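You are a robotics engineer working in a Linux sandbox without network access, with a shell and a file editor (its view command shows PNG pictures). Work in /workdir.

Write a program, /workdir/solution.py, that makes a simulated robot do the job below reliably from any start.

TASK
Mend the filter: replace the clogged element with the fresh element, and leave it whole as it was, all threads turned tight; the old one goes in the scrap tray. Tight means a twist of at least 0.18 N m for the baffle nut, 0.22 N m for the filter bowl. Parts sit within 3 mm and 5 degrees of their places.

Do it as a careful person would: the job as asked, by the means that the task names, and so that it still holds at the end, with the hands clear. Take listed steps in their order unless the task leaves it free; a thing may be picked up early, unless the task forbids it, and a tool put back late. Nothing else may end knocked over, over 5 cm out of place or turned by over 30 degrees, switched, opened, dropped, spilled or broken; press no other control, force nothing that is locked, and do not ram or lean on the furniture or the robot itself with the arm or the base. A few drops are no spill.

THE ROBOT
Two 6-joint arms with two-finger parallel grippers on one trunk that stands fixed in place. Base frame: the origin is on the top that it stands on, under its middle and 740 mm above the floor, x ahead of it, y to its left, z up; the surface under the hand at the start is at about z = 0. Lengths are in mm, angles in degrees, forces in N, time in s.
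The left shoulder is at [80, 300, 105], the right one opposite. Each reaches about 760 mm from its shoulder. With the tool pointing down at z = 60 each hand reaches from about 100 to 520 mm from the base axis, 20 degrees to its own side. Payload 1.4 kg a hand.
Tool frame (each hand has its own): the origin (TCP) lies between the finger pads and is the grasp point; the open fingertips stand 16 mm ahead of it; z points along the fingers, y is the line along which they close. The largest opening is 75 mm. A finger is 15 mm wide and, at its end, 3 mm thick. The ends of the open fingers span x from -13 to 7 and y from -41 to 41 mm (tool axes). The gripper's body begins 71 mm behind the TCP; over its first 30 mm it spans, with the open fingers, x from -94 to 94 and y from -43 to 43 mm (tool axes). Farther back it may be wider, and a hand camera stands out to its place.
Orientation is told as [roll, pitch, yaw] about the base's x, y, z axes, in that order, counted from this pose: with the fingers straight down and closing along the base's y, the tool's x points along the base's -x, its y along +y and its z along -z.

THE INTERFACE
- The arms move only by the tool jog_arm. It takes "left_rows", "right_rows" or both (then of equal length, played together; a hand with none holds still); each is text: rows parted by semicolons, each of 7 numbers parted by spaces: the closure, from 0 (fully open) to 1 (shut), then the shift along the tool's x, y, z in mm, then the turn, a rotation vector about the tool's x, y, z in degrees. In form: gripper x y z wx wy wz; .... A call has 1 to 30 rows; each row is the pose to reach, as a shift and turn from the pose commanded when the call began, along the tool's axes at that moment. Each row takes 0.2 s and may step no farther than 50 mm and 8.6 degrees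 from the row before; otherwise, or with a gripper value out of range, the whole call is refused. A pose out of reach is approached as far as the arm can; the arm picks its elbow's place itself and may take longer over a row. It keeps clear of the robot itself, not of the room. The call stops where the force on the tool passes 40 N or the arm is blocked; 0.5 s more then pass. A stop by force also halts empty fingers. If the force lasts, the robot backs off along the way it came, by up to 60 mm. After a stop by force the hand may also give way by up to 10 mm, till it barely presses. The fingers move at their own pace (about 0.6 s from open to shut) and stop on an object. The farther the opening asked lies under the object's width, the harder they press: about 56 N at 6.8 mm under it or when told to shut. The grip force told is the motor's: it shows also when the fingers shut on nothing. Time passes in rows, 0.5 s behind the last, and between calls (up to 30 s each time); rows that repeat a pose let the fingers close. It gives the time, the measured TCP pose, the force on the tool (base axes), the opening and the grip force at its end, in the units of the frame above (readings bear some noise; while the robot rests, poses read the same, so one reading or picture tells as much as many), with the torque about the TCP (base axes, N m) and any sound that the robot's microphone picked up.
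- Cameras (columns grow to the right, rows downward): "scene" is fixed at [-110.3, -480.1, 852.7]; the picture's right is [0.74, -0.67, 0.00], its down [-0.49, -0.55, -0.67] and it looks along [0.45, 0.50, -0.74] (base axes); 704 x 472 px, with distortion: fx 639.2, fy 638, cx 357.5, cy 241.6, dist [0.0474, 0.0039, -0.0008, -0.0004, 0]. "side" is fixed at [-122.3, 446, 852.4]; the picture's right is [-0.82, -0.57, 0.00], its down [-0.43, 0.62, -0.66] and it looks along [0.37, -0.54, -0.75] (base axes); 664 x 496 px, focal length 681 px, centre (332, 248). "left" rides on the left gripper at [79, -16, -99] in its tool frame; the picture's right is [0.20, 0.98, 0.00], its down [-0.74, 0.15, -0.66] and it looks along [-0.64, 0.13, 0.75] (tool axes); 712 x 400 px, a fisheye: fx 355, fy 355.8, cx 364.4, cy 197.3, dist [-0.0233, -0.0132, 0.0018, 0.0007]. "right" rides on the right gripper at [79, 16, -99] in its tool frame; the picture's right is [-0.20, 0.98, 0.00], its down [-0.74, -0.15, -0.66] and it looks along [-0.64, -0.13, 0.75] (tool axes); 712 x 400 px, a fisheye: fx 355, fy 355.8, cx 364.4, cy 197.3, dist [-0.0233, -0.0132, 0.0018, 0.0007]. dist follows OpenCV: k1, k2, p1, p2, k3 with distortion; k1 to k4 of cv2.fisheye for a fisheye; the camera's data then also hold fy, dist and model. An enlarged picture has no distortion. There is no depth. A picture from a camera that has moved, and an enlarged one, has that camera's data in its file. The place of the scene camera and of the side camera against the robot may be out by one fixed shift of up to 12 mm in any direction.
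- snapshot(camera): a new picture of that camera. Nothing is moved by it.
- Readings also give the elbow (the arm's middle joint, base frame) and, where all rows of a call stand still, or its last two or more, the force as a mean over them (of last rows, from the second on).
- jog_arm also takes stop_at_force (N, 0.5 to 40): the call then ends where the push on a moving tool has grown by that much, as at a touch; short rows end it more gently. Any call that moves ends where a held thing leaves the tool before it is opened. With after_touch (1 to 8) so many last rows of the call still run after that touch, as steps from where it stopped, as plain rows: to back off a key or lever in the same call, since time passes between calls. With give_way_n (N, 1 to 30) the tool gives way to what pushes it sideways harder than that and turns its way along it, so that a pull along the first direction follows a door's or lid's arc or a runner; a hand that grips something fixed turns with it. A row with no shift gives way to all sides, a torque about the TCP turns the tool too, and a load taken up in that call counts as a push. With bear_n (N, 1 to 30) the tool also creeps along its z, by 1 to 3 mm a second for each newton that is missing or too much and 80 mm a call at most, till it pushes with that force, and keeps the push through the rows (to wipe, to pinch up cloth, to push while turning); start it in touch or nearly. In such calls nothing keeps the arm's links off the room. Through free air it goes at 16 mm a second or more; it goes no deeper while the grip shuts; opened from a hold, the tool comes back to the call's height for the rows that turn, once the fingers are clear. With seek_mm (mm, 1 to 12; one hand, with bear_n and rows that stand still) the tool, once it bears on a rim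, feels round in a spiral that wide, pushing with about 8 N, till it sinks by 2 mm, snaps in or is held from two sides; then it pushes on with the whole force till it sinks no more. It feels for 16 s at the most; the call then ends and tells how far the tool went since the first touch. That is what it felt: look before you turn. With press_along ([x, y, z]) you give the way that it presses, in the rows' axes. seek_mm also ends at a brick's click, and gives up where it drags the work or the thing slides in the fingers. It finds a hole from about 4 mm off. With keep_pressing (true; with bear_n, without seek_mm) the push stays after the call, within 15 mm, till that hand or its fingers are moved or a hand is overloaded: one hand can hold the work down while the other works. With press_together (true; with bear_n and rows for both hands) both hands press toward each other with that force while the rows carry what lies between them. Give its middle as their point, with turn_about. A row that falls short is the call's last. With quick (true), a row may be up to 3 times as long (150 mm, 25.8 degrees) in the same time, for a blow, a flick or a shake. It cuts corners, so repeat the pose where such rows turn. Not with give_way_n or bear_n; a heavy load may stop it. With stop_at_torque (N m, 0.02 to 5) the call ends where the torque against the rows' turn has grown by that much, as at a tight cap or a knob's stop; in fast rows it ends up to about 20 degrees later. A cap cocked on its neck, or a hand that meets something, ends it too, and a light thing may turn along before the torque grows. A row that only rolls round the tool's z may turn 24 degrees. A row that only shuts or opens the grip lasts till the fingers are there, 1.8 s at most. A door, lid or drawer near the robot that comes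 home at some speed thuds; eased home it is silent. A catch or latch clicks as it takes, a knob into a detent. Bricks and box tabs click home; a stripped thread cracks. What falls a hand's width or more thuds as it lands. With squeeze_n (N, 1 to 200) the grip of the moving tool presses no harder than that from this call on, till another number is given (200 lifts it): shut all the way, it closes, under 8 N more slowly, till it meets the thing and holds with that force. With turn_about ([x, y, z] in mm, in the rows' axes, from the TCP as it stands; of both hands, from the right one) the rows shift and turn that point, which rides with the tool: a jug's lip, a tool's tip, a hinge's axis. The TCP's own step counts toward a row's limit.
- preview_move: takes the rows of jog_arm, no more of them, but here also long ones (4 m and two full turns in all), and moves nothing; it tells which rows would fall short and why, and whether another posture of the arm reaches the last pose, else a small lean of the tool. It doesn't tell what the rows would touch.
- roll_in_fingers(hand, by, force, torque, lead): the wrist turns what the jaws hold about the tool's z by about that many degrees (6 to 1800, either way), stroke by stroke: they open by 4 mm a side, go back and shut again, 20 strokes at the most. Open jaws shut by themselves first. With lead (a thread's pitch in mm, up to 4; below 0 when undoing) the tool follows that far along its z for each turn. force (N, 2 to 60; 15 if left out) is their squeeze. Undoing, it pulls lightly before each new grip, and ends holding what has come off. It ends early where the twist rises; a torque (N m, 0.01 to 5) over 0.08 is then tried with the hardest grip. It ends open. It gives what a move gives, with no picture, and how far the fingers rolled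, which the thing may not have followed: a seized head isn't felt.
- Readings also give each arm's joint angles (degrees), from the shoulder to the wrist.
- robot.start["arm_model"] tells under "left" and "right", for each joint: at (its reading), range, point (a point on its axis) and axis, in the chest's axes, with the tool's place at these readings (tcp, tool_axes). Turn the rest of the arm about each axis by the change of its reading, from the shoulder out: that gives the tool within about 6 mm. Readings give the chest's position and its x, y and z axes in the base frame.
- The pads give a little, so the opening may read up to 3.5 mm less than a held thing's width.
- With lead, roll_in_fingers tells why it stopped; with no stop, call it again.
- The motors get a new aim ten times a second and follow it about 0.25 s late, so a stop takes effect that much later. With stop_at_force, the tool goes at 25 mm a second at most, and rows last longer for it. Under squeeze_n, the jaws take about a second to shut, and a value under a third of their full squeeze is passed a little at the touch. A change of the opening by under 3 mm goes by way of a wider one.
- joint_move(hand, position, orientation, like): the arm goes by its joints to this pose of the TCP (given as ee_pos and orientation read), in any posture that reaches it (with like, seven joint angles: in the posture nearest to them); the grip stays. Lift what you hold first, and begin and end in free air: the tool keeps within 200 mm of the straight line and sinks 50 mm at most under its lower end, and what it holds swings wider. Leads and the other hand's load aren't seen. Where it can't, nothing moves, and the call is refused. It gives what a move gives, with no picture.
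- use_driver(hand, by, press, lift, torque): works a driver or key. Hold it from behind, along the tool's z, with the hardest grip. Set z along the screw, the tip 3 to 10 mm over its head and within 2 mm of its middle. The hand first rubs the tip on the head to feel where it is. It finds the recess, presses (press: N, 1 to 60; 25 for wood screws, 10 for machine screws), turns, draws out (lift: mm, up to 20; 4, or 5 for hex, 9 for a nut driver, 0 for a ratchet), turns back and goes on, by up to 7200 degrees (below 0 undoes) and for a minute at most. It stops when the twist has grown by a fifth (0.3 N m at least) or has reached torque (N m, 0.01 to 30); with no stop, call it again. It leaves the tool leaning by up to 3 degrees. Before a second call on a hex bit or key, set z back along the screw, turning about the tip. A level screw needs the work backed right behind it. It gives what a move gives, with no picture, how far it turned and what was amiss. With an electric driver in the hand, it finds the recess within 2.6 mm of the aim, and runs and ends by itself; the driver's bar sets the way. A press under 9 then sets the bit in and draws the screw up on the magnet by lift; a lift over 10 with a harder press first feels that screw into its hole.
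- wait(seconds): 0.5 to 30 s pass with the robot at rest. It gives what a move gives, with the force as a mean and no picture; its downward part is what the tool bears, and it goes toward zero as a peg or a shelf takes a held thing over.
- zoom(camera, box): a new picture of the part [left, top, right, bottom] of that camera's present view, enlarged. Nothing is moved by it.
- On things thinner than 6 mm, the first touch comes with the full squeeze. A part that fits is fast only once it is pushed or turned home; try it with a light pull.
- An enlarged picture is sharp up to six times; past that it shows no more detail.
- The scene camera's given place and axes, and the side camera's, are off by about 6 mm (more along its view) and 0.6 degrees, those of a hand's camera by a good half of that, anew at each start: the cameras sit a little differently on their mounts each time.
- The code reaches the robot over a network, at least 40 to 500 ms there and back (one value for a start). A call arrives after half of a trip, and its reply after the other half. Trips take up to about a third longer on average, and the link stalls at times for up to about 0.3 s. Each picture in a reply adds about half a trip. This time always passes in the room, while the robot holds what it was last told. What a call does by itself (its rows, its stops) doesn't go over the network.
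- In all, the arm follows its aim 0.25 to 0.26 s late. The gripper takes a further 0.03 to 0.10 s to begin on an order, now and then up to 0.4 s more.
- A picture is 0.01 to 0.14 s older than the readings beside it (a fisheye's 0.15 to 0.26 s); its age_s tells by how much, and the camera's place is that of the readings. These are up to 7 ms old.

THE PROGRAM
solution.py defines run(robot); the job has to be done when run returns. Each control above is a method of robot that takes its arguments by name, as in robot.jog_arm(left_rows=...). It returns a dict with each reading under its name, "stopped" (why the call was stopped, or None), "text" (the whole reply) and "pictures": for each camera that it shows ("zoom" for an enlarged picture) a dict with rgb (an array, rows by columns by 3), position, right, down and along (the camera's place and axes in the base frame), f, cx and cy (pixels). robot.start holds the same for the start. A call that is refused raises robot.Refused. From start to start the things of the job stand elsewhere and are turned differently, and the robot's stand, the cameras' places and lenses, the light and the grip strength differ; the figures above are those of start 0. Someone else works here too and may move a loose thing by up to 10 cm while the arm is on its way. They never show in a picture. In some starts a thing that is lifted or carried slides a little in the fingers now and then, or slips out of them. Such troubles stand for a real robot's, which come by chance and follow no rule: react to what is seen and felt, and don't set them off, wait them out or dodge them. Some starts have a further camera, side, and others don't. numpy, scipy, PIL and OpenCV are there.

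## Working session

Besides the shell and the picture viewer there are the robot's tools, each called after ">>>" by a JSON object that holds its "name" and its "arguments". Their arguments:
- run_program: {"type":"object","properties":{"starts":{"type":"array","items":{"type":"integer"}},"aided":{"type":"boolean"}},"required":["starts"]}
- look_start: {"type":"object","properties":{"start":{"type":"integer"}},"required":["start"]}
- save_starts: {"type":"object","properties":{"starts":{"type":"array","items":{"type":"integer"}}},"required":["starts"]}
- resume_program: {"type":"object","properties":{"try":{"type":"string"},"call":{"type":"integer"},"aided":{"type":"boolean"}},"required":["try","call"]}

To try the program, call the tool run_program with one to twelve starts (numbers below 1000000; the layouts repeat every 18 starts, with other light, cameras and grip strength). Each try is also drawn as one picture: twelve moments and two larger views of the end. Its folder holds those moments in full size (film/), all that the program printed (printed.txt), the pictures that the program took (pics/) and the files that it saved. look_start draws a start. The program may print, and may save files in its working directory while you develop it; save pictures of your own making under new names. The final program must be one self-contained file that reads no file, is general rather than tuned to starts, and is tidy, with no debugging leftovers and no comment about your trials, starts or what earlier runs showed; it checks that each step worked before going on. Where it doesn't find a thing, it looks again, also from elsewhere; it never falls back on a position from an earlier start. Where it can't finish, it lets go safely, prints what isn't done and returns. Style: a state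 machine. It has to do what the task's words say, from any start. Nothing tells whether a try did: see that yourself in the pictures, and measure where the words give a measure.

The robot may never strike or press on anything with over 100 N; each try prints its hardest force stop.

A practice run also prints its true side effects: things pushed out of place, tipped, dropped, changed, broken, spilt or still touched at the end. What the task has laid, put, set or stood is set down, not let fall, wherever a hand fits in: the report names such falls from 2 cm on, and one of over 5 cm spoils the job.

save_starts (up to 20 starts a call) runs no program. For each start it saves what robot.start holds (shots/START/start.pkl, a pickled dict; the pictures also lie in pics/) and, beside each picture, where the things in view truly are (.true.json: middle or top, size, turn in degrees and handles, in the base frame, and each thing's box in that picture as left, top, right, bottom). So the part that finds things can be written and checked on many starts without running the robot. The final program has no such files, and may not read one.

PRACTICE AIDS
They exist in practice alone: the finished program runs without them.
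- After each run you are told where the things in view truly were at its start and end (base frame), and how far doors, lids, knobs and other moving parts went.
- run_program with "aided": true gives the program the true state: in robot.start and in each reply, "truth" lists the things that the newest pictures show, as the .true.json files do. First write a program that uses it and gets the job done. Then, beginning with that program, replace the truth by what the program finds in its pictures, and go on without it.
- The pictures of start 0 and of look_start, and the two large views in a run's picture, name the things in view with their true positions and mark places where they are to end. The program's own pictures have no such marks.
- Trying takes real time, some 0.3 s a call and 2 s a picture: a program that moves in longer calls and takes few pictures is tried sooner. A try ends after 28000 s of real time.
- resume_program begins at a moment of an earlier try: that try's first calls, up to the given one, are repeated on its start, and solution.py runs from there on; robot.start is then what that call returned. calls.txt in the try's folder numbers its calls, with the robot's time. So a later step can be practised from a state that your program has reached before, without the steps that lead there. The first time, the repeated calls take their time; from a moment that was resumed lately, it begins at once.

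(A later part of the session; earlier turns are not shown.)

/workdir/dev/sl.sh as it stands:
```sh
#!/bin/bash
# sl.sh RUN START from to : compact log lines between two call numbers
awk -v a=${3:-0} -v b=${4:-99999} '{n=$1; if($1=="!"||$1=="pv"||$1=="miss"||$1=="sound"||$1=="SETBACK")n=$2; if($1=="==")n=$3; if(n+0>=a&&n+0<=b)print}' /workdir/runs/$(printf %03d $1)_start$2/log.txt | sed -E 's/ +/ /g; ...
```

>>> {"name": "run_program", "arguments": {"starts": [55,71,35,65,56,54,60,66,67,68,69], "aided": true}}

```text
start 55: the program ran to its end; ended at 814 s after 401 calls; force stops 0; side effects: none; picture: runs/033_start55/film.png
truly, at the start (base frame, mm): fresh element middle [399.0, -196.0, 20.0], turned -103.0 degrees; baffle nut middle [280.0, -110.0, 99.0], turned -90.0 degrees; filter bowl middle [280.0, -110.0, 99.0], turned -90.0 degrees; clogged element middle [280.0, -110.0, 70.0], turned -90.0 degrees; scrap tray top [290.0, 110.0, 4.0], turned -90.0 degrees; scrap tray middle [290.0, 110.0, 13.0], turned -90.0 degrees; leaflet middle [621.0, -136.0, 133.0], turned -86.0 degrees
truly, at the end (base frame, mm): fresh element middle [280.0, -109.0, 70.0], turned -78.0 degrees; baffle nut middle [280.0, -110.0, 99.0], turned -2.0 degrees; filter bowl middle [280.0, -110.0, 99.0], turned 49.0 degrees; clogged element middle [292.0, 110.0, 24.0], turned -73.0 degrees; scrap tray top [290.0, 110.0, 4.0], turned -90.0 degrees; scrap tray middle [290.0, 110.0, 13.0], turned -90.0 degrees
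The filter is mended.

start 71: the program ran to its end; ended at 484 s after 254 calls; force stops 0; side effects: filter bowl is still touched; picture: runs/033_start71/film.png
truly, at the start (base frame, mm): fresh element middle [137.0, -254.0, 20.0], turned -75.0 degrees; baffle nut middle [280.0, -60.0, 99.0], turned -90.0 degrees; filter bowl middle [280.0, -60.0, 99.0], turned -90.0 degrees; clogged element middle [280.0, -60.0, 70.0], turned -90.0 degrees; scrap tray top [290.0, 160.0, 4.0], turned -90.0 degrees; scrap tray middle [290.0, 160.0, 13.0], turned -90.0 degrees; leaflet middle [606.0, -99.0, 133.0], turned -96.0 degrees
truly, at the end (base frame, mm): fresh element middle [137.0, -254.0, 20.0], turned -75.0 degrees; baffle nut middle [137.0, -86.0, 9.0], turned -47.0 degrees; filter bowl middle [225.0, -199.0, 49.0], turned -69.0 degrees; clogged element middle [296.0, 160.0, 24.0], turned -63.0 degrees; scrap tray top [290.0, 160.0, 4.0], turned -90.0 degrees; scrap tray middle [290.0, 160.0, 13.0], turned -90.0 degrees
Setback in 'put the fresh element in': the right hand was stopped: stopped in row 7 (right hand): the force on the tool changed by as much as was asked; the commanded pose now lies on the row's line, as far along as the tool got
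Setback in 'put the fresh element in': the right hand finds no way back
Setback in 'put the fresh element in': the right hand finds no way back
Setback in 'put the fresh element in': the right hand finds no way back
Setback in 'put the fresh element in': the right hand finds no way back
Setback in 'put the fresh element in': the right hand finds no way back
Setback in withdrawing: the right hand finds no way back
Not done: put the fresh element in; screw the baffle nut on tight; screw the filter bowl on tight

start 35: the program ran to its end; ended at 642 s after 349 calls; force stops 0; side effects: none; picture: runs/033_start35/film.png
truly, at the start (base frame, mm): fresh element middle [137.0, -254.0, 20.0], turned -75.0 degrees; baffle nut middle [280.0, -60.0, 99.0], turned -90.0 degrees; filter bowl middle [280.0, -60.0, 99.0], turned -90.0 degrees; clogged element middle [280.0, -60.0, 70.0], turned -90.0 degrees; scrap tray top [290.0, 160.0, 4.0], turned -90.0 degrees; scrap tray middle [290.0, 160.0, 13.0], turned -90.0 degrees; leaflet middle [606.0, -99.0, 133.0], turned -96.0 degrees
truly, at the end (base frame, mm): fresh element middle [274.0, -325.0, 20.0], turned -147.0 degrees; baffle nut middle [135.0, -73.0, 9.0], turned -44.0 degrees; filter bowl middle [375.0, -236.0, 49.0], turned -70.0 degrees; clogged element middle [287.0, 161.0, 24.0], turned -64.0 degrees; scrap tray top [290.0, 160.0, 4.0], turned -90.0 degrees; scrap tray middle [290.0, 160.0, 13.0], turned -90.0 degrees
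Setback in 'put the fresh element in': row 1 steps farther than a row can; nothing moved
Setback in 'put the fresh element in': no hand can get there
Setback in 'put the fresh element in': no hand can get there
Setback in 'put the fresh element in': no hand can get there
Setback in 'put the fresh element in': no hand can get there
Setback in 'put the fresh element in': no hand can get there
Not done: put the fresh element in; screw the baffle nut on tight; screw the filter bowl on tight

start 65: the program ran to its end; ended at 756 s after 414 calls; force stops 0; side effects: none; picture: runs/033_start65/film.png
truly, at the start (base frame, mm): fresh element middle [146.0, -235.0, 20.0], turned -163.0 degrees; baffle nut middle [180.0, -60.0, 99.0], turned -90.0 degrees; filter bowl middle [180.0, -60.0, 99.0], turned -90.0 degrees; clogged element middle [180.0, -60.0, 70.0], turned -90.0 degrees; scrap tray top [190.0, 160.0, 4.0], turned -90.0 degrees; leaflet middle [455.0, -118.0, 133.0], turned -85.0 degrees; scrap tray middle [190.0, 160.0, 13.0], turned -90.0 degrees
truly, at the end (base frame, mm): fresh element middle [180.0, -59.0, 70.0], turned -96.0 degrees; baffle nut middle [180.0, -60.0, 99.0], turned 2.0 degrees; filter bowl middle [180.0, -60.0, 99.0], turned 50.0 degrees; clogged element middle [192.0, 160.0, 24.0], turned -63.0 degrees; scrap tray top [190.0, 160.0, 4.0], turned -90.0 degrees; scrap tray middle [190.0, 160.0, 13.0], turned -90.0 degrees; leaflet middle [455.0, -118.0, 133.0], turned -85.0 degrees
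The filter is mended.

start 56: the program ran to its end; ended at 795 s after 415 calls; force stops 0; side effects: none; picture: runs/033_start56/film.png
truly, at the start (base frame, mm): fresh element middle [59.0, -68.0, 20.0], turned 98.0 degrees; baffle nut middle [180.0, -10.0, 99.0], turned -90.0 degrees; filter bowl middle [180.0, -10.0, 99.0], turned -90.0 degrees; clogged element middle [180.0, -10.0, 70.0], turned -90.0 degrees; scrap tray top [190.0, 210.0, 4.0], turned -90.0 degrees; scrap tray middle [190.0, 210.0, 13.0], turned -90.0 degrees; leaflet middle [391.0, 44.0, 133.0], turned -85.0 degrees
truly, at the end (base frame, mm): fresh element middle [180.0, -10.0, 70.0], turned 36.0 degrees; baffle nut middle [180.0, -10.0, 99.0], turned 20.0 degrees; filter bowl middle [180.0, -10.0, 99.0], turned 52.0 degrees; clogged element middle [195.0, 210.0, 24.0], turned -37.0 degrees; scrap tray top [190.0, 210.0, 4.0], turned -90.0 degrees; scrap tray middle [190.0, 210.0, 13.0], turned -90.0 degrees; leaflet middle [390.0, 45.0, 133.0], turned -85.0 degrees
The filter is mended.

start 54: the program ran to its end; ended at 1001 s after 471 calls; force stops 0; side effects: none; picture: runs/033_start54/film.png
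truly, at the start (base frame, mm): fresh element middle [205.0, 34.0, 20.0], turned 14.0 degrees; baffle nut middle [280.0, -60.0, 99.0], turned -90.0 degrees; filter bowl middle [280.0, -60.0, 99.0], turned -90.0 degrees; clogged element middle [280.0, -60.0, 70.0], turned -90.0 degrees; scrap tray top [290.0, 160.0, 4.0], turned -90.0 degrees; leaflet middle [521.0, -170.0, 133.0], turned -87.0 degrees; scrap tray middle [290.0, 160.0, 13.0], turned -90.0 degrees
truly, at the end (base frame, mm): fresh element middle [280.0, -61.0, 70.0], turned -56.0 degrees; baffle nut middle [280.0, -60.0, 99.0], turned 0.0 degrees; filter bowl middle [280.0, -60.0, 99.0], turned -180.0 degrees; clogged element middle [292.0, 163.0, 24.0], turned -63.0 degrees; scrap tray top [290.0, 160.0, 4.0], turned -90.0 degrees; scrap tray middle [290.0, 160.0, 13.0], turned -90.0 degrees; leaflet middle [521.0, -170.0, 133.0], turned -87.0 degrees
Setback in 'screw the baffle nut on tight': laid on its side for practice
Setback in 'screw the filter bowl on tight': laid on its side for practice
The filter is mended.

start 60: the program ran to its end; ended at 820 s after 434 calls; force stops 0; side effects: none; picture: runs/033_start60/film.png
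truly, at the start (base frame, mm): fresh element middle [366.0, -116.0, 20.0], turned 38.0 degrees; baffle nut middle [280.0, -10.0, 99.0], turned -90.0 degrees; filter bowl middle [280.0, -10.0, 99.0], turned -90.0 degrees; clogged element middle [280.0, -10.0, 70.0], turned -90.0 degrees; scrap tray top [290.0, 210.0, 4.0], turned -90.0 degrees; scrap tray middle [290.0, 210.0, 13.0], turned -90.0 degrees; leaflet middle [583.0, -7.0, 133.0], turned -82.0 degrees
truly, at the end (base frame, mm): fresh element middle [280.0, -11.0, 70.0], turned -142.0 degrees; baffle nut middle [280.0, -10.0, 99.0], turned -2.0 degrees; filter bowl middle [280.0, -10.0, 99.0], turned 0.0 degrees; clogged element middle [144.0, -106.0, 15.0], turned 58.0 degrees; scrap tray top [290.0, 210.0, 4.0], turned -90.0 degrees; scrap tray middle [290.0, 210.0, 13.0], turned -90.0 degrees
Setback in 'put the clogged element in the scrap tray': laid on its side for practice
Setback in 'put the fresh element in': the right hand has stopped 18 mm short
Setback in 'put the fresh element in': the right hand has stopped 23 mm short
The filter is mended.

start 66: the program ran to its end; ended at 845 s after 470 calls; force stops 0; side effects: none; picture: runs/033_start66/film.png
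truly, at the start (base frame, mm): fresh element middle [168.0, -110.0, 20.0], turned 66.0 degrees; baffle nut middle [230.0, 40.0, 99.0], turned -90.0 degrees; filter bowl middle [230.0, 40.0, 99.0], turned -90.0 degrees; clogged element middle [230.0, 40.0, 70.0], turned -90.0 degrees; scrap tray top [240.0, 260.0, 4.0], turned -90.0 degrees; scrap tray middle [240.0, 260.0, 13.0], turned -90.0 degrees; leaflet middle [492.0, -83.0, 133.0], turned -84.0 degrees
truly, at the end (base frame, mm): fresh element middle [230.0, 40.0, 70.0], turned -11.0 degrees; baffle nut middle [230.0, 40.0, 99.0], turned 5.0 degrees; filter bowl middle [230.0, 40.0, 99.0], turned 6.0 degrees; clogged element middle [244.0, 260.0, 24.0], turned -45.0 degrees; scrap tray top [240.0, 260.0, 4.0], turned -90.0 degrees; scrap tray middle [240.0, 260.0, 13.0], turned -90.0 degrees
Setback in 'put the fresh element in': laid on its side for practice
Setback in 'screw the baffle nut on tight': the grip on the baffle nut is 30 mm wide
The filter is mended.

start 67: the program ran to its end; ended at 1034 s after 539 calls; force stops 0; side effects: none; picture: runs/033_start67/film.png
truly, at the start (base frame, mm): fresh element middle [163.0, -80.0, 20.0], turned 19.0 degrees; baffle nut middle [280.0, -110.0, 99.0], turned -90.0 degrees; filter bowl middle [280.0, -110.0, 99.0], turned -90.0 degrees; clogged element middle [280.0, -110.0, 70.0], turned -90.0 degrees; scrap tray top [290.0, 110.0, 4.0], turned -90.0 degrees; scrap tray middle [290.0, 110.0, 13.0], turned -90.0 degrees; leaflet middle [626.0, -180.0, 133.0], turned -84.0 degrees
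truly, at the end (base frame, mm): fresh element middle [281.0, -110.0, 70.0], turned -5.0 degrees; baffle nut middle [280.0, -110.0, 99.0], turned -7.0 degrees; filter bowl middle [134.0, -132.0, 29.0], turned -139.0 degrees; clogged element middle [292.0, 124.0, 24.0], turned -12.0 degrees; scrap tray top [290.0, 122.0, 4.0], turned -91.0 degrees; scrap tray middle [290.0, 122.0, 13.0], turned -91.0 degrees
Setback in 'put the clogged element in the scrap tray': laid on its side for practice
Setback in 'screw the filter bowl on tight': laid on its side for practice
Setback in 'screw the filter bowl on tight': no hand can get there
Setback in 'screw the filter bowl on tight': no hand can get there
Setback in 'screw the filter bowl on tight': no hand can get there
Setback in 'screw the filter bowl on tight': no hand can get there
Setback in 'screw the filter bowl on tight': no hand can get there
Not done: screw the filter bowl on tight

start 68: the program ran to its end; ended at 932 s after 471 calls; force stops 0; side effects: none; picture: runs/033_start68/film.png
truly, at the start (base frame, mm): fresh element middle [355.0, 11.0, 20.0], turned -61.0 degrees; baffle nut middle [280.0, -60.0, 99.0], turned -90.0 degrees; filter bowl middle [280.0, -60.0, 99.0], turned -90.0 degrees; clogged element middle [280.0, -60.0, 70.0], turned -90.0 degrees; scrap tray top [290.0, 160.0, 4.0], turned -90.0 degrees; scrap tray middle [290.0, 160.0, 13.0], turned -90.0 degrees; leaflet middle [536.0, -121.0, 133.0], turned -90.0 degrees
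truly, at the end (base frame, mm): fresh element middle [281.0, -60.0, 70.0], turned -164.0 degrees; baffle nut middle [280.0, -60.0, 99.0], turned -2.0 degrees; filter bowl middle [280.0, -60.0, 99.0], turned 56.0 degrees; clogged element middle [294.0, 169.0, 24.0], turned -61.0 degrees; scrap tray top [291.0, 167.0, 4.0], turned -90.0 degrees; scrap tray middle [291.0, 167.0, 13.0], turned -90.0 degrees
Setback in 'put the fresh element in': laid on its side for practice
Setback in 'screw the baffle nut on tight': the grip on the baffle nut is 30 mm wide
The filter is mended.

start 69: the program ran to its end; ended at 2017 s after 1385 calls; force stops 0; side effects: none; picture: runs/033_start69/film.png
truly, at the start (base frame, mm): fresh element middle [224.0, -187.0, 20.0], turned -71.0 degrees; baffle nut middle [230.0, -60.0, 99.0], turned -90.0 degrees; filter bowl middle [230.0, -60.0, 99.0], turned -90.0 degrees; clogged element middle [230.0, -60.0, 70.0], turned -90.0 degrees; scrap tray top [240.0, 160.0, 4.0], turned -90.0 degrees; leaflet middle [490.0, -196.0, 133.0], turned -96.0 degrees; scrap tray middle [240.0, 160.0, 13.0], turned -90.0 degrees
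truly, at the end (base frame, mm): fresh element middle [315.0, -180.0, 15.0], turned -95.0 degrees; baffle nut middle [110.0, -85.0, 9.0], turned -55.0 degrees; filter bowl middle [278.0, -360.0, 49.0], turned -29.0 degrees; clogged element middle [241.0, 162.0, 24.0], turned -62.0 degrees; scrap tray top [240.0, 160.0, 4.0], turned -90.0 degrees; scrap tray middle [240.0, 160.0, 13.0], turned -90.0 degrees; leaflet middle [490.0, -196.0, 133.0], turned -96.0 degrees
Setback in 'put the fresh element in': laid on its side for practice
Setback in 'put the fresh element in': no hand can carry the fresh element to its place
Setback in 'put the fresh element in': no hand can carry the fresh element to its place
Setback in 'put the fresh element in': no hand can carry the fresh element to its place
Setback in 'put the fresh element in': no hand can carry the fresh element to its place
Setback in 'put the fresh element in': no hand can carry the fresh element to its place
Not done: put the fresh element in; screw the baffle nut on tight; screw the filter bowl on tight
```

```bash
cd /workdir/dev; sed -i 's/ | cut -c1-/ | grep -vE " (turn|let_go) " | cut -c1-/' sl.sh; sed -i 's/if(\$1=="!"/if($1=="LAID"||$1=="!"/' sl.sh; echo 71; ./sl.sh 33 71 218 260 175 | grep -v " pv " | head -24; echo 35;  ./sl.sh 33 35 222 330 175 | grep -v " pv "| head -48
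```

```text
71
219 402s lower clogged 1.6 L[5.2 224.7 35.6] y-34 l16 w29.3 F[0 1 6] Mz0.01
221 406s lift L[4. 225.2 83.6] y-34 l15 w55.2 F[0 0 0] Mz-0.01
222 406s look_at clogged True L[4. 225.2 83.6] y-34 l15 w55.2 F[0 0 0] Mz-0.01 q0.88 n88 me [9.8 222.1 25.5] t0 true [16. 220. 24.] t0
== FIT_FRESH 222 cpu 51
229 419s approach right tilt 0 aside -30 merit 4 rank 1
230 419s look_at fresh True R[-131.4 -204.1 79. ] y-7 l1 w54.7 F[0 0 0] Mz0.03 q1.00 n100 me [-140.3 -200.1 21. ] t0 true [-143. -194. 20.] t0
235 423s approach right tilt -15 aside -30 merit 5 rank 1
236 423s look_at fresh True R[-138.5 -201.8 75.9] y-3 l15 w54.7 F[0 1 0] Mz0.01 q1.00 n98 me [-142.1 -199.9 22.3] t0 true [-143. -194. 20.] t0
 ! 239 stopped in row 7 (right hand): the force on the tool changed by as much as was asked
 miss 239 FIT_FRESH [-1.7 0.1 25.3 0.2 0.8 0.1] ['stopped in row 7 (right hand)']
SETBACK 239 the right hand was stopped: stopped in row 7 (right hand): the force on the tool changed by as much as was asked
== FIT_FRESH 239 cpu 56
242 427s approach !
SETBACK 242 the right hand finds no way back
== FIT_FRESH 242 cpu 69
245 427s approach !
SETBACK 245 the right hand finds no way back
== FIT_FRESH 245 cpu 83
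248 427s approach !
SETBACK 248 the right hand finds no way back
== FIT_FRESH 248 cpu 96
251 427s approach !
SETBACK 251 the right hand finds no way back
== FIT_FRESH 251 cpu 109
35
222 439s gauge clogged True L[-0.4 224.2 96.5] y-33 l13 w29.3 F[0 0 1] Mz0.05 hold [-5.9 2.3 33.7] 13 -0 q0.79 n65 me [3.2 219.2 82.7] t1 true [5. 220. 83.] t1
226 449s lower clogged -1.4 L[1.9 223.8 36.3] y-33 l14 w29.3 F[-1 0 6] Mz0.02
228 453s lift L[1.2 224.2 84.6] y-33 l13 w55.7 F[0 1 0] Mz0.01
229 453s look_at clogged True L[1.2 224.2 84.6] y-33 l13 w55.7 F[0 1 0] Mz0.01 q0.87 n87 me [2.9 220. 24.4] t0 true [7. 221. 24.] t0
== FIT_FRESH 229 cpu 52
256 463s approach !
260 500s approach right tilt 0 aside 0 merit 12 rank 0
261 500s look_at bowl True R[8.3 -192.1 123.2] y11 l0 w74.8 F[0 -1 0] Mz-0.01 q0.98 n116 me [5.9 -192.4 47.5] t0 true [4. -190. 49.] t0
265 507s grip bowl R[5.8 -192.4 37. ] y12 l0 w54.3 F[0 0 1] Mz-0.01 hold [-0. 0. 38.] 0 -0
266 509s lift bowl R[6. -192.8 73.2] y12 l0 w54.3 F[-1 0 -1] Mz0.01
267 509s gauge bowl True R[6. -192.8 73.2] y12 l0 w54.3 F[-1 0 -1] Mz0.01 hold [-0.8 -0.1 38.3] 1 0 q0.98 n117 me [6.9 -192.4 83.4] t1 true [5. -190. 84.] t0
270 514s approach right tilt 1 aside 0 merit 39 rank 0
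271 514s gauge bowl True R[95.8 -176.7 75.9] y11 l1 w54.3 F[-1 0 -2] Mz0.02 hold [-0.8 -0.1 38.2] 1 1 q0.97 n114 me [96.4 -176.3 86.2] t1 true [94. -175. 88.] t1
275 522s lower bowl -1.5 R[96.2 -176.9 36.6] y11 l1 w54.3 F[1 1 4] Mz0.00
277 526s lift R[96.9 -177.2 118.1] y11 l1 w75.0 F[0 0 -1] Mz-0.01
278 526s look_at bowl True R[96.9 -177.2 118.1] y11 l1 w75.0 F[0 0 -1] Mz-0.01 q0.99 n117 me [96.3 -177.7 47.1] t0 true [95. -176. 49.] t0
 miss 294 approach [3.4 -2.7 42.5 4.4 -11.7 0.1] []
294 542s approach !
SETBACK 294 row 1 steps farther than a row can; nothing moved
== FIT_FRESH 294 cpu 87
318 579s approach right tilt -25 aside -20 merit 3 rank 7
319 579s look_at fresh True R[-132.5 -206.7 77.6] y3 l25 w54.9 F[-1 0 0] Mz-0.01 q1.00 n92 me [-144.1 -198.8 23. ] t0 true [-143. -194. 20.] t0
323 586s grip fresh R[-139.7 -197.9 32.5] y3 l25 w28.8 F[-1 0 1] Mz0.01 hold [4.4 0. 29.4] -24 -0
324 588s lift fresh R[-140.2 -197.7 72. ] y4 l25 w28.8 F[1 0 -1] Mz0.02
325 588s gauge fresh True R[-140.2 -197.7 72. ] y4 l25 w28.8 F[1 0 -1] Mz0.02 hold [3. -0.1 30.6] -24 0 q0.91 n86 me [-143.3 -197.8 61.5] t1 true [-144. -194. 59.] t0
327 588s approach !
SETBACK 327 no hand can get there
== FIT_FRESH 327 cpu 115
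329 588s approach !
SETBACK 329 no hand can get there
== FIT_FRESH 329 cpu 121
```

```bash
cd /workdir/dev; wc -l src/*.py; cat src/01_geometry.py src/02*.py
```

```text
  142 src/01_geometry.py
  223 src/02_vision.py
  200 src/03_things.py
  298 src/04_arm.py
  336 src/05_scene.py
  543 src/06_job.py
 1742 total
"""Replace the clogged element of an air filter with the fresh one.

Bowl and baffle nut are unscrewed and set aside, the clogged element goes in the scrap tray,
the fresh one onto the stem, and nut and bowl are screwed back on to a measured torque.
The joint readings are too coarse for this, so each hand learns its own errors from pictures
of the filter. Lengths are in mm, angles in degrees, and poses are 4 x 4 matrices.
"""
import re
from collections import Counter, defaultdict, namedtuple
from dataclasses import dataclass
from enum import Enum
from functools import partial
from itertools import combinations, product

import cv2
import numpy as np
from scipy.ndimage import map_coordinates, maximum_filter
from scipy.spatial.transform import Rotation

X, Y, Z = np.eye(3)
FINGERS_DOWN = np.diag([-1.0, 1.0, -1.0])
FULL_OPENING = 75.0
FINGERTIP = 16.0
PAD = 10.0  # how far ahead of the TCP the pads bear


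class Setback(Exception):
    """A step did not work; it may work when tried again."""


class NoWay(Setback):
    """No hand can get to where it is needed."""


# ---------------------------------------------------------------- geometry

def unit(v):
    return v / np.maximum(np.linalg.norm(v, axis=-1, keepdims=True), 1e-9)


def heading(degrees):
    """Level unit vectors that point the given ways."""
    a = np.radians(degrees)
    return np.stack([np.cos(a), np.sin(a), np.zeros_like(a)], -1)


def bearing(v):
    return np.degrees(np.arctan2(v[..., 1], v[..., 0]))


def wrapped(degrees):
    return (degrees + 180) % 360 - 180


def rotation(turn):
    """Rotation matrices from rotation vectors."""
    turn = np.asarray(turn, float)
    return Rotation.from_rotvec(np.radians(turn).reshape(-1, 3)).as_matrix().reshape(turn.shape + (3,))


def turn_of(matrix):
    """Rotation vectors of rotation matrices or poses."""
    turn = Rotation.from_matrix(matrix[..., :3, :3].reshape(-1, 3, 3)).as_rotvec()
    return np.degrees(turn).reshape(matrix.shape[:-2] + (3,))


def pose(position=(0, 0, 0), axes=np.eye(3)):
    position = np.asarray(position, float)
    out = np.zeros(np.broadcast_shapes(position.shape[:-1], axes.shape[:-2]) + (4, 4))
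    out[..., :3, :3], out[..., :3, 3], out[..., 3, 3] = axes, position, 1
    return out


def upright(position, yaw=0.0):
    return pose(position, rotation(np.multiply.outer(yaw, Z)))


def tool_pose(position, yaw, tilt=0.0):
    """The tool with its camera looking toward yaw and its fingers leaning that way by tilt."""
    return upright(position, yaw) @ pose(axes=rotation(-tilt * Y) @ FINGERS_DOWN)


def yaw_of(tool):
    return bearing(tool[..., :3, 1]) - 90


def tilt_of(tool):
    return np.degrees(np.arctan2(tool[:3, 2] @ heading(yaw_of(tool)), -tool[2, 2]))


def raised(frame, height):
    return pose(np.multiply.outer(height, Z)) @ frame


def apply(frame, points):
    """Points given in a frame (or in each of many), told in the frame's parent."""
    return np.asarray(points, float) @ frame[..., :3, :3].swapaxes(-1, -2) + frame[..., None, :3, 3]


def displacement(change, pivot):
    """The rigid motion that shifts a pivot by change[:3] and turns about it by change[3:]."""
    change = np.asarray(change, float)
    return pose(pivot + change[..., :3], rotation(change[..., 3:])) @ pose(-np.asarray(pivot, float))


def difference(to, start):
    """Shift and turn, in the parent's axes, from one pose to another."""
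    return np.concatenate([to[..., :3, 3] - start[..., :3, 3], turn_of(to @ np.linalg.inv(start))], -1)


def slant(frame):
    """The angle between a frame's z axis and the vertical."""
    return np.degrees(np.arccos(np.clip(frame[2, 2], -1, 1)))


def grid(*axes):
    return np.array(list(product(*axes)), float)


def span(reach, step):
    return np.arange(-round(reach / step), round(reach / step) + 1) * step


def cylinder(radius, low, high):
    """The signed distance function of an upright cylinder."""
    def distance(p):
        return outside(np.hypot(p[..., 0], p[..., 1]) - radius, np.maximum(low - p[..., 2], p[..., 2] - high))
    return distance


def block(half_x, half_y, low, high):
    """The signed distance function of an upright block."""
    def distance(p):
        return outside(outside(np.abs(p[..., 0]) - half_x, np.abs(p[..., 1]) - half_y),
                       np.maximum(low - p[..., 2], p[..., 2] - high))
    return distance


def outside(a, b):
    return np.hypot(np.maximum(a, 0), np.maximum(b, 0)) + np.minimum(np.maximum(a, b), 0)


# ---------------------------------------------------------------- pictures

DARK, BRIGHT, PALE, WHITE, BLUE, BRASS, GOLD, RED, EITHER = range(9)
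TABLE_COLOUR = np.array([180.0, 160.0, 126.0])
AREA_STEP = 3.0
WORK_AREA = np.stack(np.meshgrid(np.arange(-20, 560, AREA_STEP), span(480, AREA_STEP), 0.0), -1)[:, :, 0]

Fit = namedtuple("Fit", "frame change spread quality count")


def camera_frame(picture):
    axes = np.array([picture["right"], picture["down"], picture["along"]], float).T
    return pose(picture["position"], Rotation.from_matrix(axes).as_matrix())


class View:
    """A picture with the place and lens of its camera, split into one layer for each kind of surface."""

    def __init__(self, picture, frame, gain=None):
        self.frame = frame
        self.size = np.array(picture["rgb"].shape[1::-1])
        self.focal = np.array([picture["f"], picture.get("fy", picture["f"])], float)
        self.centre = np.array([picture["cx"], picture["cy"]], float)
        self.fisheye = picture.get("model") == "fisheye"
        self.distortion = np.array(picture.get("dist", np.zeros(5)), float)
        self.gain = self.white_balance(picture["rgb"]) if gain is None else gain
        rgb = cv2.GaussianBlur((picture["rgb"] * self.gain).astype(np.float32), (0, 0), 0.8)
        red, green, blue = rgb.transpose(2, 0, 1)
        level = rgb.mean(2)
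        light = np.sqrt(level / 255)
        warmth = (red - blue) / (level + 25)
        self.stains = {"white": np.clip((0.28 - warmth) / 0.13, 0, 1) * np.clip((light - 0.45) / 0.1, 0, 1),
                       "black": np.clip((0.6 - light) / 0.12, 0, 1),
                       "brown": np.clip((0.68 - light) / 0.12, 0, 1) * np.clip((warmth - 0.15) / 0.15, 0, 1),
                       "blue": np.clip((-warmth - 0.1) / 0.2, 0, 1),
                       "red": np.clip(((red - green) / (level + 25) - 0.35) / 0.2, 0, 1)}
        self.layers = np.stack([-light, np.sqrt(blue / 255), -np.clip(warmth, 0.05, 0.4),
                                0.3 * np.clip((0.35 - warmth) / 0.3, 0, 1) * np.clip((light - 0.3) / 0.35, 0, 1),
                                0.6 * np.clip(-warmth, -0.2, 0.55), np.clip(red - blue, 10, 60) / 150,
                                0.5 * np.clip(warmth, 0.33, 0.75),
                                0.4 * np.clip((red - green) / (level + 25), 0.25, 0.9), light])

    @property
    def eye(self):
        return self.frame[:3, 3]

    def white_balance(self, rgb):
        """The gains that give the table, the commonest surface in front of the robot, its usual colour."""
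        pixels = grid(*(range(0, size, 4) for size in self.size)).astype(int)
        places = self.on_level(pixels, 0)
        pixels = pixels[self.shows(pixels) & (np.abs(places - 230 * X) < [160, 420, np.inf]).all(1)]
        colours = cv2.blur(rgb, (5, 5))[pixels[:, 1], pixels[:, 0]].astype(float)
        colours = colours[(colours.min(1) > 35) & (colours.max(1) < 250)]
        if len(colours) < 100:
            return np.ones(3)
        tints = np.log(colours[:, [0, 2]] / colours[:, [1]])
        centre = np.median(tints[np.argsort(tints @ [-1, 1])[:len(tints) * 2 // 3]], 0)
        for _ in range(3):
            weights = np.exp(-0.5 * ((tints - centre) ** 2).sum(1) / 0.05 ** 2) + 1e-12
            centre = weights @ tints / weights.sum()
        return TABLE_COLOUR / (weights @ colours / weights.sum())

    def project(self, points):
        local = (points - self.eye) @ self.frame[:3, :3]
        k = self.distortion
        if self.fisheye:
            off_axis = np.maximum(np.hypot(local[..., 0], local[..., 1]), 1e-9)
            angle = np.arctan2(off_axis, local[..., 2])
            bent = np.where(angle < 1.3, angle * np.polyval([*k[::-1], 1], angle ** 2), angle)
            flat = local[..., :2] * (bent / off_axis)[..., None]
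        else:
            flat = local[..., :2] / np.maximum(local[..., 2:], 1e-3)
            squared = np.minimum((flat ** 2).sum(-1, keepdims=True), 1.0)
            flat = flat * (1 + squared * (k[0] + squared * k[1]))
        return flat * self.focal + self.centre

    def on_level(self, pixels, height):
        """Where the rays through pixels meet a level plane."""
        lens = np.array([[self.focal[0], 0, self.centre[0]], [0, self.focal[1], self.centre[1]], [0, 0, 1]])
        undistort = cv2.fisheye.undistortPoints if self.fisheye else cv2.undistortPoints
        flat = undistort(np.asarray(pixels, float).reshape(-1, 1, 2), lens, self.distortion)[:, 0]
        rays = np.c_[flat, np.ones(len(flat))] @ self.frame[:3, :3].T
        return self.eye + rays * (height - self.eye[2]) / np.minimum(rays[:, 2:], -1e-3)

    def shows(self, pixels):
        inside = ((pixels > 3) & (pixels < self.size - 4)).all(-1)
        return inside & (np.linalg.norm(pixels - self.centre, axis=-1) < 335) if self.fisheye else inside

    def pixels_per_mm(self, point):
        return self.focal[0] / np.linalg.norm(point - self.eye)

    def blobs(self, colour, height, radius):
        """Places on the table over which a patch of a colour and size seems to lie, the clearest first."""
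        spots = WORK_AREA + height * Z
        pixels = self.project(spots).astype(np.float32)
        plan = cv2.remap(self.stains[colour], pixels, None, cv2.INTER_LINEAR) * self.shows(pixels)
        blur = 0.7 * radius / AREA_STEP
        clearness = cv2.GaussianBlur(plan, (0, 0), blur) - cv2.GaussianBlur(plan, (0, 0), 2 * blur)
        peaks = (clearness == maximum_filter(clearness, int(2 * blur) + 1)) & (clearness > 0.08)
        return WORK_AREA[peaks][np.argsort(-clearness[peaks])]


# An edge sample is a row of ten numbers: its point, its direction, the way out of the surface
# that it bounds, and the layer in which that surface is brighter than what lies outside it.
# In the layer EITHER, either side may be the brighter one.

def edge_samples(points, along, outward, layer):
    shape = np.shape(points)
    return np.c_[points, np.broadcast_to(along, shape), np.broadcast_to(outward, shape), np.full(shape[0], layer)]


def line(start, end, outward, layer, step=3.0):
    start, end = np.array(start, float), np.array(end, float)
    count = max(2, int(np.linalg.norm(end - start) / step))
    return edge_samples(start + np.outer(np.arange(count) + 0.5, end - start) / count, unit(end - start), outward, layer)


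def circle(radius, height, layer, facing=0.0):
    count = max(12, int(2.5 * radius))
    outward = heading(np.arange(count) * 360 / count)
    return edge_samples(radius * outward + height * Z, np.cross(Z, outward), outward + facing * Z, layer)


def flanks(radius, low, high, layer, eye):
    """The two straight sides of a cylinder as seen from a point."""
    aside = np.degrees(np.arccos(min(radius / max(np.hypot(*eye[:2]), 1e-6), 1)))
    return np.concatenate([line(radius * out + low * Z, radius * out + high * Z, out, layer, 2.5)
                           for out in heading(bearing(eye) + np.array([aside, -aside]))])


def end_rim(radius, height, facing, layer, eye):
    """The half of a cylinder's end that belongs to its outline as seen from a point."""
    rim = circle(radius, height, layer, facing)
    near = ((eye - rim[:, :3])[:, :2] * rim[:, :2]).sum(1) > 0
    return rim[near != ((eye[2] - height) * facing > 0)]


def moved_edges(frame, edges):
    axes = frame[:3, :3].T
    return np.c_[apply(frame, edges[:, :3]), edges[:, 3:6] @ axes, edges[:, 6:9] @ axes, edges[:, 9]]


def unhidden(edges, eye, distance):
    """The edge samples that no solid, given by its signed distance function, hides from the eye."""
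    toward = unit(eye - edges[:, :3])[:, None]
    rays = np.concatenate([edges[:, None, :3] + toward * np.r_[3:40:2.0, 40:160:4.0][:, None],
                           eye - toward * np.arange(50, 130, 4.0)[:, None]], 1)
    ahead = ((rays - edges[:, None, :3]) * toward).sum(-1) > 2
    return edges[((distance(rays) > -0.7) | ~ahead).all(1)]


def edges_in_picture(view, edges, motion=np.eye(4)):
    """The pixels of edge samples, and the outward normals there, after each of some motions."""
    pixels, along, outward = (view.project(apply(motion, edges[:, :3] + 0.2 * way))
                              for way in (0, edges[:, 3:6], edges[:, 6:9]))
    normals = unit(along - pixels)[..., ::-1] * [1, -1]
    return pixels, normals * np.sign((normals * (outward - pixels)).sum(-1, keepdims=True))


def contrasts(view, edges, motions, step):
    """The mean contrast that edge samples meet after each of some motions, which lie a step apart."""
    blur = max(1.0, 0.6 * step * view.pixels_per_mm(edges[:, :3].mean(0)))
    used, layer = np.unique(edges[:, 9].astype(int), return_inverse=True)
    layers = np.stack([cv2.GaussianBlur(view.layers[i], (0, 0), blur) for i in used])
    pixels, normals = edges_in_picture(view, edges, motions)
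    sides = [np.clip(np.rint(pixels + way * 1.3 * blur * normals), 0, view.size - 1).astype(int) for way in (-1, 1)]
    inner, outer = (layers[layer, side[..., 1], side[..., 0]] for side in sides)
    drop = np.where(edges[:, 9] == EITHER, np.abs(inner - outer) - 0.02, inner - outer)
    return (np.clip(drop, -0.1, 0.1) * view.shows(pixels)).mean(1)


def nearest_steps(view, layer, pixels, normals, reach):
    """How far along each normal the picture steps down, and by how much."""
    offsets = np.arange(-np.ceil(reach) - 1.5, np.ceil(reach) + 1.6, 0.5)
    profile = 0
    for aside in (-1, 0, 1):
        spots = (pixels + aside * normals[:, ::-1] * [-1, 1])[:, None] + normals[:, None] * offsets[:, None]
        where = [np.broadcast_to(layer[:, None], spots.shape[:2]), spots[..., 1], spots[..., 0]]
        profile = profile + map_coordinates(view.layers, where, order=1, mode="nearest") / 3
    drop, offsets = profile[:, :-4] - profile[:, 4:], offsets[2:-2]
    drop[layer == EITHER] = np.abs(drop[layer == EITHER])
    peak = np.clip((drop * np.exp(-0.5 * (offsets / (1.2 * reach)) ** 2)).argmax(1), 1, len(offsets) - 2)
    before, at, after = (drop[np.arange(len(drop)), peak + i] for i in (-1, 0, 1))
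    between = np.clip(0.5 * (before - after) / np.minimum(before - 2 * at + after, -1e-6), -1, 1)
    return offsets[peak] + 0.5 * between, at


def fit_edges(view, edges_at, frame, spread, pivot, guess=np.zeros(6), reaches=(4.0, 2.5, 1.6, 1.0, 0.8)):
    """Displace a thing until its edges lie on those of the picture, sought ever nearer to them.

    edges_at(frame) gives the edges to be seen of the thing in a pose; spread is the covariance
    that its displacement about the pivot is thought to have. The result's quality is the share
    of the edge samples that were met.
    """
    change, belief = np.array(guess, float), np.linalg.inv(spread)
    nudges = np.r_[np.zeros((1, 6)), 0.01 * np.eye(6)]
    for reach_mm in reaches:
        motion = displacement(change, pivot)
        edges = edges_at(motion @ frame)
        edges = edges[view.shows(view.project(edges[:, :3]))]
        if len(edges) < 10:
            return Fit(frame, change, spread, 0.0, 0)
        scale = view.pixels_per_mm(edges[:, :3].mean(0))
        reach = max(2.0, reach_mm * scale)
        pixels, normals = edges_in_picture(view, edges)
        offsets, strength = nearest_steps(view, edges[:, 9].astype(int), pixels, normals, reach)
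        targets = pixels + normals * offsets[:, None]
        points = apply(np.linalg.inv(motion), edges[:, :3])
        tolerance, noise = max(0.8, reach / 2.2), np.hypot(1.5, 0.5 * scale)
        for _ in range(4):
            misses = ((view.project(apply(displacement(change + nudges, pivot), points)) - targets) * normals).sum(-1)
            slopes = (misses[1:] - misses[0]).T / 0.01
            weights = np.clip(strength / 0.05, 0, 1) / (1 + (misses[0] / tolerance) ** 2) ** 2 / noise ** 2
            information = slopes.T @ (slopes * weights[:, None]) + belief
            change = change - np.linalg.solve(information, slopes.T @ (weights * misses[0]) + belief @ change)
    met = (np.abs(misses[0]) < max(1.0, 0.55 * scale)) & (strength > 0.02 * min(1.0, 3 / scale))
    return Fit(displacement(change, pivot) @ frame, change, np.linalg.inv(information), met.mean(), int(met.sum()))


def spread_of(*deviations):
    return np.diag(np.square(deviations))
```

```bash
cd /workdir/dev; cat src/03*.py
```

```text
# ---------------------------------------------------------------- things
# Each thing is described in a frame at the middle of its foot, z up.

Blob = namedtuple("Blob", "colour height radius")
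# A way to rest on the table: the slant of the axis, the height of the middle, and the turns that look different.
Rest = namedtuple("Rest", "slant level yaws")


class Thread(namedtuple("Thread", "pitch length torque")):
    @property
    def whole(self):
        """The turn from its first catch to its seat."""
        return 360 * self.length / self.pitch


@dataclass(eq=False)
class Thing:
    """Something on the table: its solids, how it looks, and its pose if that is known."""
    name: str
    solids: list
    edges: object = None     # gives the edge samples that an eye at some point would see
    blob: Blob = None        # the patch of colour by which it is first spotted
    rests: tuple = (Rest(0, 0, np.arange(-90, 90, 6.0)),)
    height: float = 0.0
    frame: np.ndarray = None

    @property
    def middle(self):
        return apply(self.frame, [self.height / 2 * Z])[0]

    def resting(self, rest, middle, yaw):
        """Its pose when it rests in some way with its middle at a point."""
        return upright(middle, yaw) @ pose(axes=rotation(rest.slant * Y)) @ pose(-self.height / 2 * Z)

    def own_distance(self, points):
        return np.minimum.reduce([solid(points) for solid in self.solids])

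    def distance(self, points):
        return self.own_distance((points - self.frame[:3, 3]) @ self.frame[:3, :3])


@dataclass(eq=False)
class Part(Thing):
    """A round part of the filter that the hands take up."""
    radius: float = 0.0
    grip: float = 0.0        # the TCP's height over its foot when it is gripped
    width: float = 0.0       # the opening read when it is gripped
    waist: tuple = ()        # the height and the width at which it is gripped when it has fallen over
    squeeze: float = 0.0
    seat: float = 0.0        # its foot's height when it is home on the filter
    clear: float = 0.0       # its foot's height when it is lifted clear of the filter
    thread: Thread = None
    mounted: bool = False
    backed_off: float = 0.0  # how far it is turned back from its seat

    @property
    def fallen(self):
        return slant(self.frame) > 45

    @property
    def opening(self):
        return min(self.width + 26, FULL_OPENING)

    @property
    def lift(self):
        """How far over its grip the open fingers are well clear of it."""
        return max(self.height - self.grip + FINGERTIP + (0 if self.mounted else 10), 45)

    @property
    def level(self):
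        """Its foot's height on the filter."""
        if not self.thread:
            return self.seat
        return self.seat + np.clip(self.backed_off / 360 * self.thread.pitch, 0, self.thread.length)

    def hold(self, tilt):
        """The tool's pose in its frame when fingers that lean by tilt grip it."""
        return tool_pose((self.grip - PAD) * Z, 0.0, tilt) @ pose(-PAD * Z)

    def skin(self):
        """Points all over it."""
        rim = self.radius * heading(np.arange(0, 360, 30.0))
        return np.concatenate([rim + level * Z for level in np.linspace(0, self.height, 4)] + [[0 * Z]])


def filter_edges(eye):
    """The base plate, its four bolt heads and the two brass ports."""
    edges = []
    for out, along, half, length in ((X, Y, 43.0, 67), (-X, Y, 43.0, 67), (Y, X, 68.1, 42), (-Y, X, 68.1, 42)):
        ahead, up = unit(np.array([eye @ out - half, eye[2] - 5]))
        if not 0.03 < ahead < 0.5:  # seen at a grazing angle, the edge melts into its shadow
            middle = out * (half + 1.5 * up) + Z * ((1.5 if ahead > 0.03 else 8.5) - 1.5 * ahead)
            edges.append(line(middle - length * along, middle + length * along, out, DARK, 3.9))
    corners = 5.5 * heading(np.arange(7) * 60.0)
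    for bolt in grid([-33, 33], [-58, 58], [14.5]):
        edges += [line(bolt + a, bolt + b, a + b, BRIGHT) for a, b in zip(corners, corners[1:])]
    along_y = pose(28.3 * Z, rotation(-90 * X))
    for low in (-51, 39):
        edges.append(moved_edges(along_y, flanks(5.8, low, low + 12, BRASS, apply(np.linalg.inv(along_y), [eye])[0])))
    return np.concatenate(edges)


def ring_edges(eye):
    """The blue ring at the foot of the bowl."""
    return np.concatenate([end_rim(28.8, 0.2, -1, BLUE, eye), flanks(29.0, 1, 17, BLUE, eye)])


def whole_filter_edges(eye):
    return np.concatenate([filter_edges(eye), moved_edges(pose(50 * Z), ring_edges(eye))])


def bowl_edges(eye):
    """The ring, which shows all round through the dome, and the brass drain on top."""
    bore = end_rim(24.5, 16.1, -1, BLUE, eye) * [1, 1, 1, 1, 1, 1, -1, -1, -1, 1]
    drain = end_rim(4.5, 85, -1, GOLD, eye)
    return np.concatenate([ring_edges(eye), end_rim(28.9, 17.2, 1, BLUE, eye), bore, drain, drain])


def nut_edges(eye):
    outline = np.concatenate([end_rim(17, 0.2, -1, DARK, eye), end_rim(17, 3.5, 1, DARK, eye),
                              flanks(12.3, 5, 16, DARK, eye), end_rim(12.5, 17.2, 1, DARK, eye)])
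    # Black does not show against black: keep only what stands against the background.
    behind = outline[:, None, :3] + unit(outline[:, :3] - eye)[:, None] * np.arange(2, 40.0)[:, None]
    body = np.minimum(cylinder(17, 0, 4)(behind), cylinder(12.3, 0, 18)(behind))
    return np.concatenate([outline[(body > -0.5).all(1)], circle(3.2, 17.6 if eye[2] > 9 else 0.2, EITHER)])


def element_edges(eye, layer):
    """The outline of a filter element, and the end that faces the eye with its hole."""
    edges = [flanks(14.7, 3, 37, layer, eye)]
    for height, facing in ((0.5, -1), (39.5, 1)):
        if (eye[2] - height) * facing > 0.3 * np.hypot(*eye[:2]):
            edges += [circle(14.9, height, EITHER), circle(8.0, height - 0.5 * facing, EITHER)]
        else:
            edges.append(end_rim(15, height, facing, layer, eye))
    return np.concatenate(edges)


def tray_edges(eye):
    edges = []
    for out, along, half, length in ((X, Y, 55, 58), (-X, Y, 55, 58), (Y, X, 70, 43), (-Y, X, 70, 43)):
        middle = out * half + Z * (2 if eye @ out > half else 24)
        edges.append(line(middle - length * along, middle + length * along, out, RED, 5.0))
    return np.concatenate(edges)


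BOARD_FOOT, BOARD_TOP = np.array([-96.0, 0, 0]), np.array([48.0, 0, 263])


def board_distance(points):
    """The leaflet's board leans back over its base; the space under it counts as solid."""
    facing = unit(np.cross(BOARD_TOP - BOARD_FOOT, Y))
    return np.maximum((points - BOARD_FOOT) @ facing, block(97, 210, -50, 265)(points))


def leaflet_edges(eye=None):
    """The board's outline: paler than the table and, higher up, brighter than the room."""
    up, middle = BOARD_TOP - BOARD_FOOT, (BOARD_FOOT + BOARD_TOP) / 2
    edges = [line(BOARD_FOOT - 210 * Y, BOARD_FOOT + 210 * Y, -X, PALE, 18),
             line(BOARD_TOP - 210 * Y, BOARD_TOP + 210 * Y, up, BRIGHT, 25)]
    for side in (-210 * Y, 210 * Y):
        edges += [line(BOARD_FOOT + side, middle + side, side, PALE, 30), line(middle + side, BOARD_TOP + side, side, BRIGHT, 30)]
    edges = np.concatenate(edges)
    edges[:, 6:9] = unit(edges[:, 6:9])
    return edges


def make_filter():
    solids = [block(45, 70, 0, 10), block(36, 30, 0, 24), block(28, 28, 0, 44), block(6, 53, 22, 34),
              block(10, 36, 18, 38), cylinder(29.5, 44, 50), cylinder(24, 50, 60), cylinder(3, 50, 100)]
    return Thing("filter", solids, filter_edges, Blob("blue", 62, 28))


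def make_tray():
    solids = [block(55, 70, 0, 4), lambda p: np.maximum(block(55, 70, 0, 25)(p), -block(49, 64, -50, 99)(p))]
    return Thing("scrap tray", solids, tray_edges, Blob("red", 12, 50))


def make_bowl():
    solids = [cylinder(29, 0, 18), cylinder(28, 0, 80), cylinder(6, 0, 97)]
    rests = Rest(0, 48.5, np.zeros(1)), Rest(91, 28.3, np.arange(0, 360, 15.0))
    return Part("filter bowl", solids, bowl_edges, Blob("blue", 12, 28), rests, height=97, radius=29,
                grip=39, width=55, waist=(29, 55), squeeze=30, seat=50, clear=116,
                thread=Thread(pitch=2.0, length=6.0, torque=0.38), mounted=True)


def make_nut():
    solids = [cylinder(17, 0, 4), cylinder(12.3, 0, 18)]
    rests = Rest(0, 9, np.zeros(1)), Rest(108, 14.5, np.arange(0, 360, 20.0)), Rest(180, 9, np.zeros(1))
    return Part("baffle nut", solids, nut_edges, Blob("black", 8, 16), rests, height=18, radius=17,
                grip=23.5, width=24.4, waist=(2, 33.5), squeeze=25, seat=90, clear=108,
                thread=Thread(pitch=1.0, length=6.0, torque=0.34), mounted=True)


def make_element(name, colour, layer, mounted):
    rests = Rest(0, 20, np.zeros(1)), Rest(90, 15, np.arange(0, 180, 15.0))
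    return Part(name, [cylinder(14.6, 0, 40)], lambda eye: element_edges(eye, layer), Blob(colour, 22, 16), rests,
                height=40, radius=15, grip=32, width=29, waist=(22, 29), squeeze=18, seat=50, clear=108, mounted=mounted)
```

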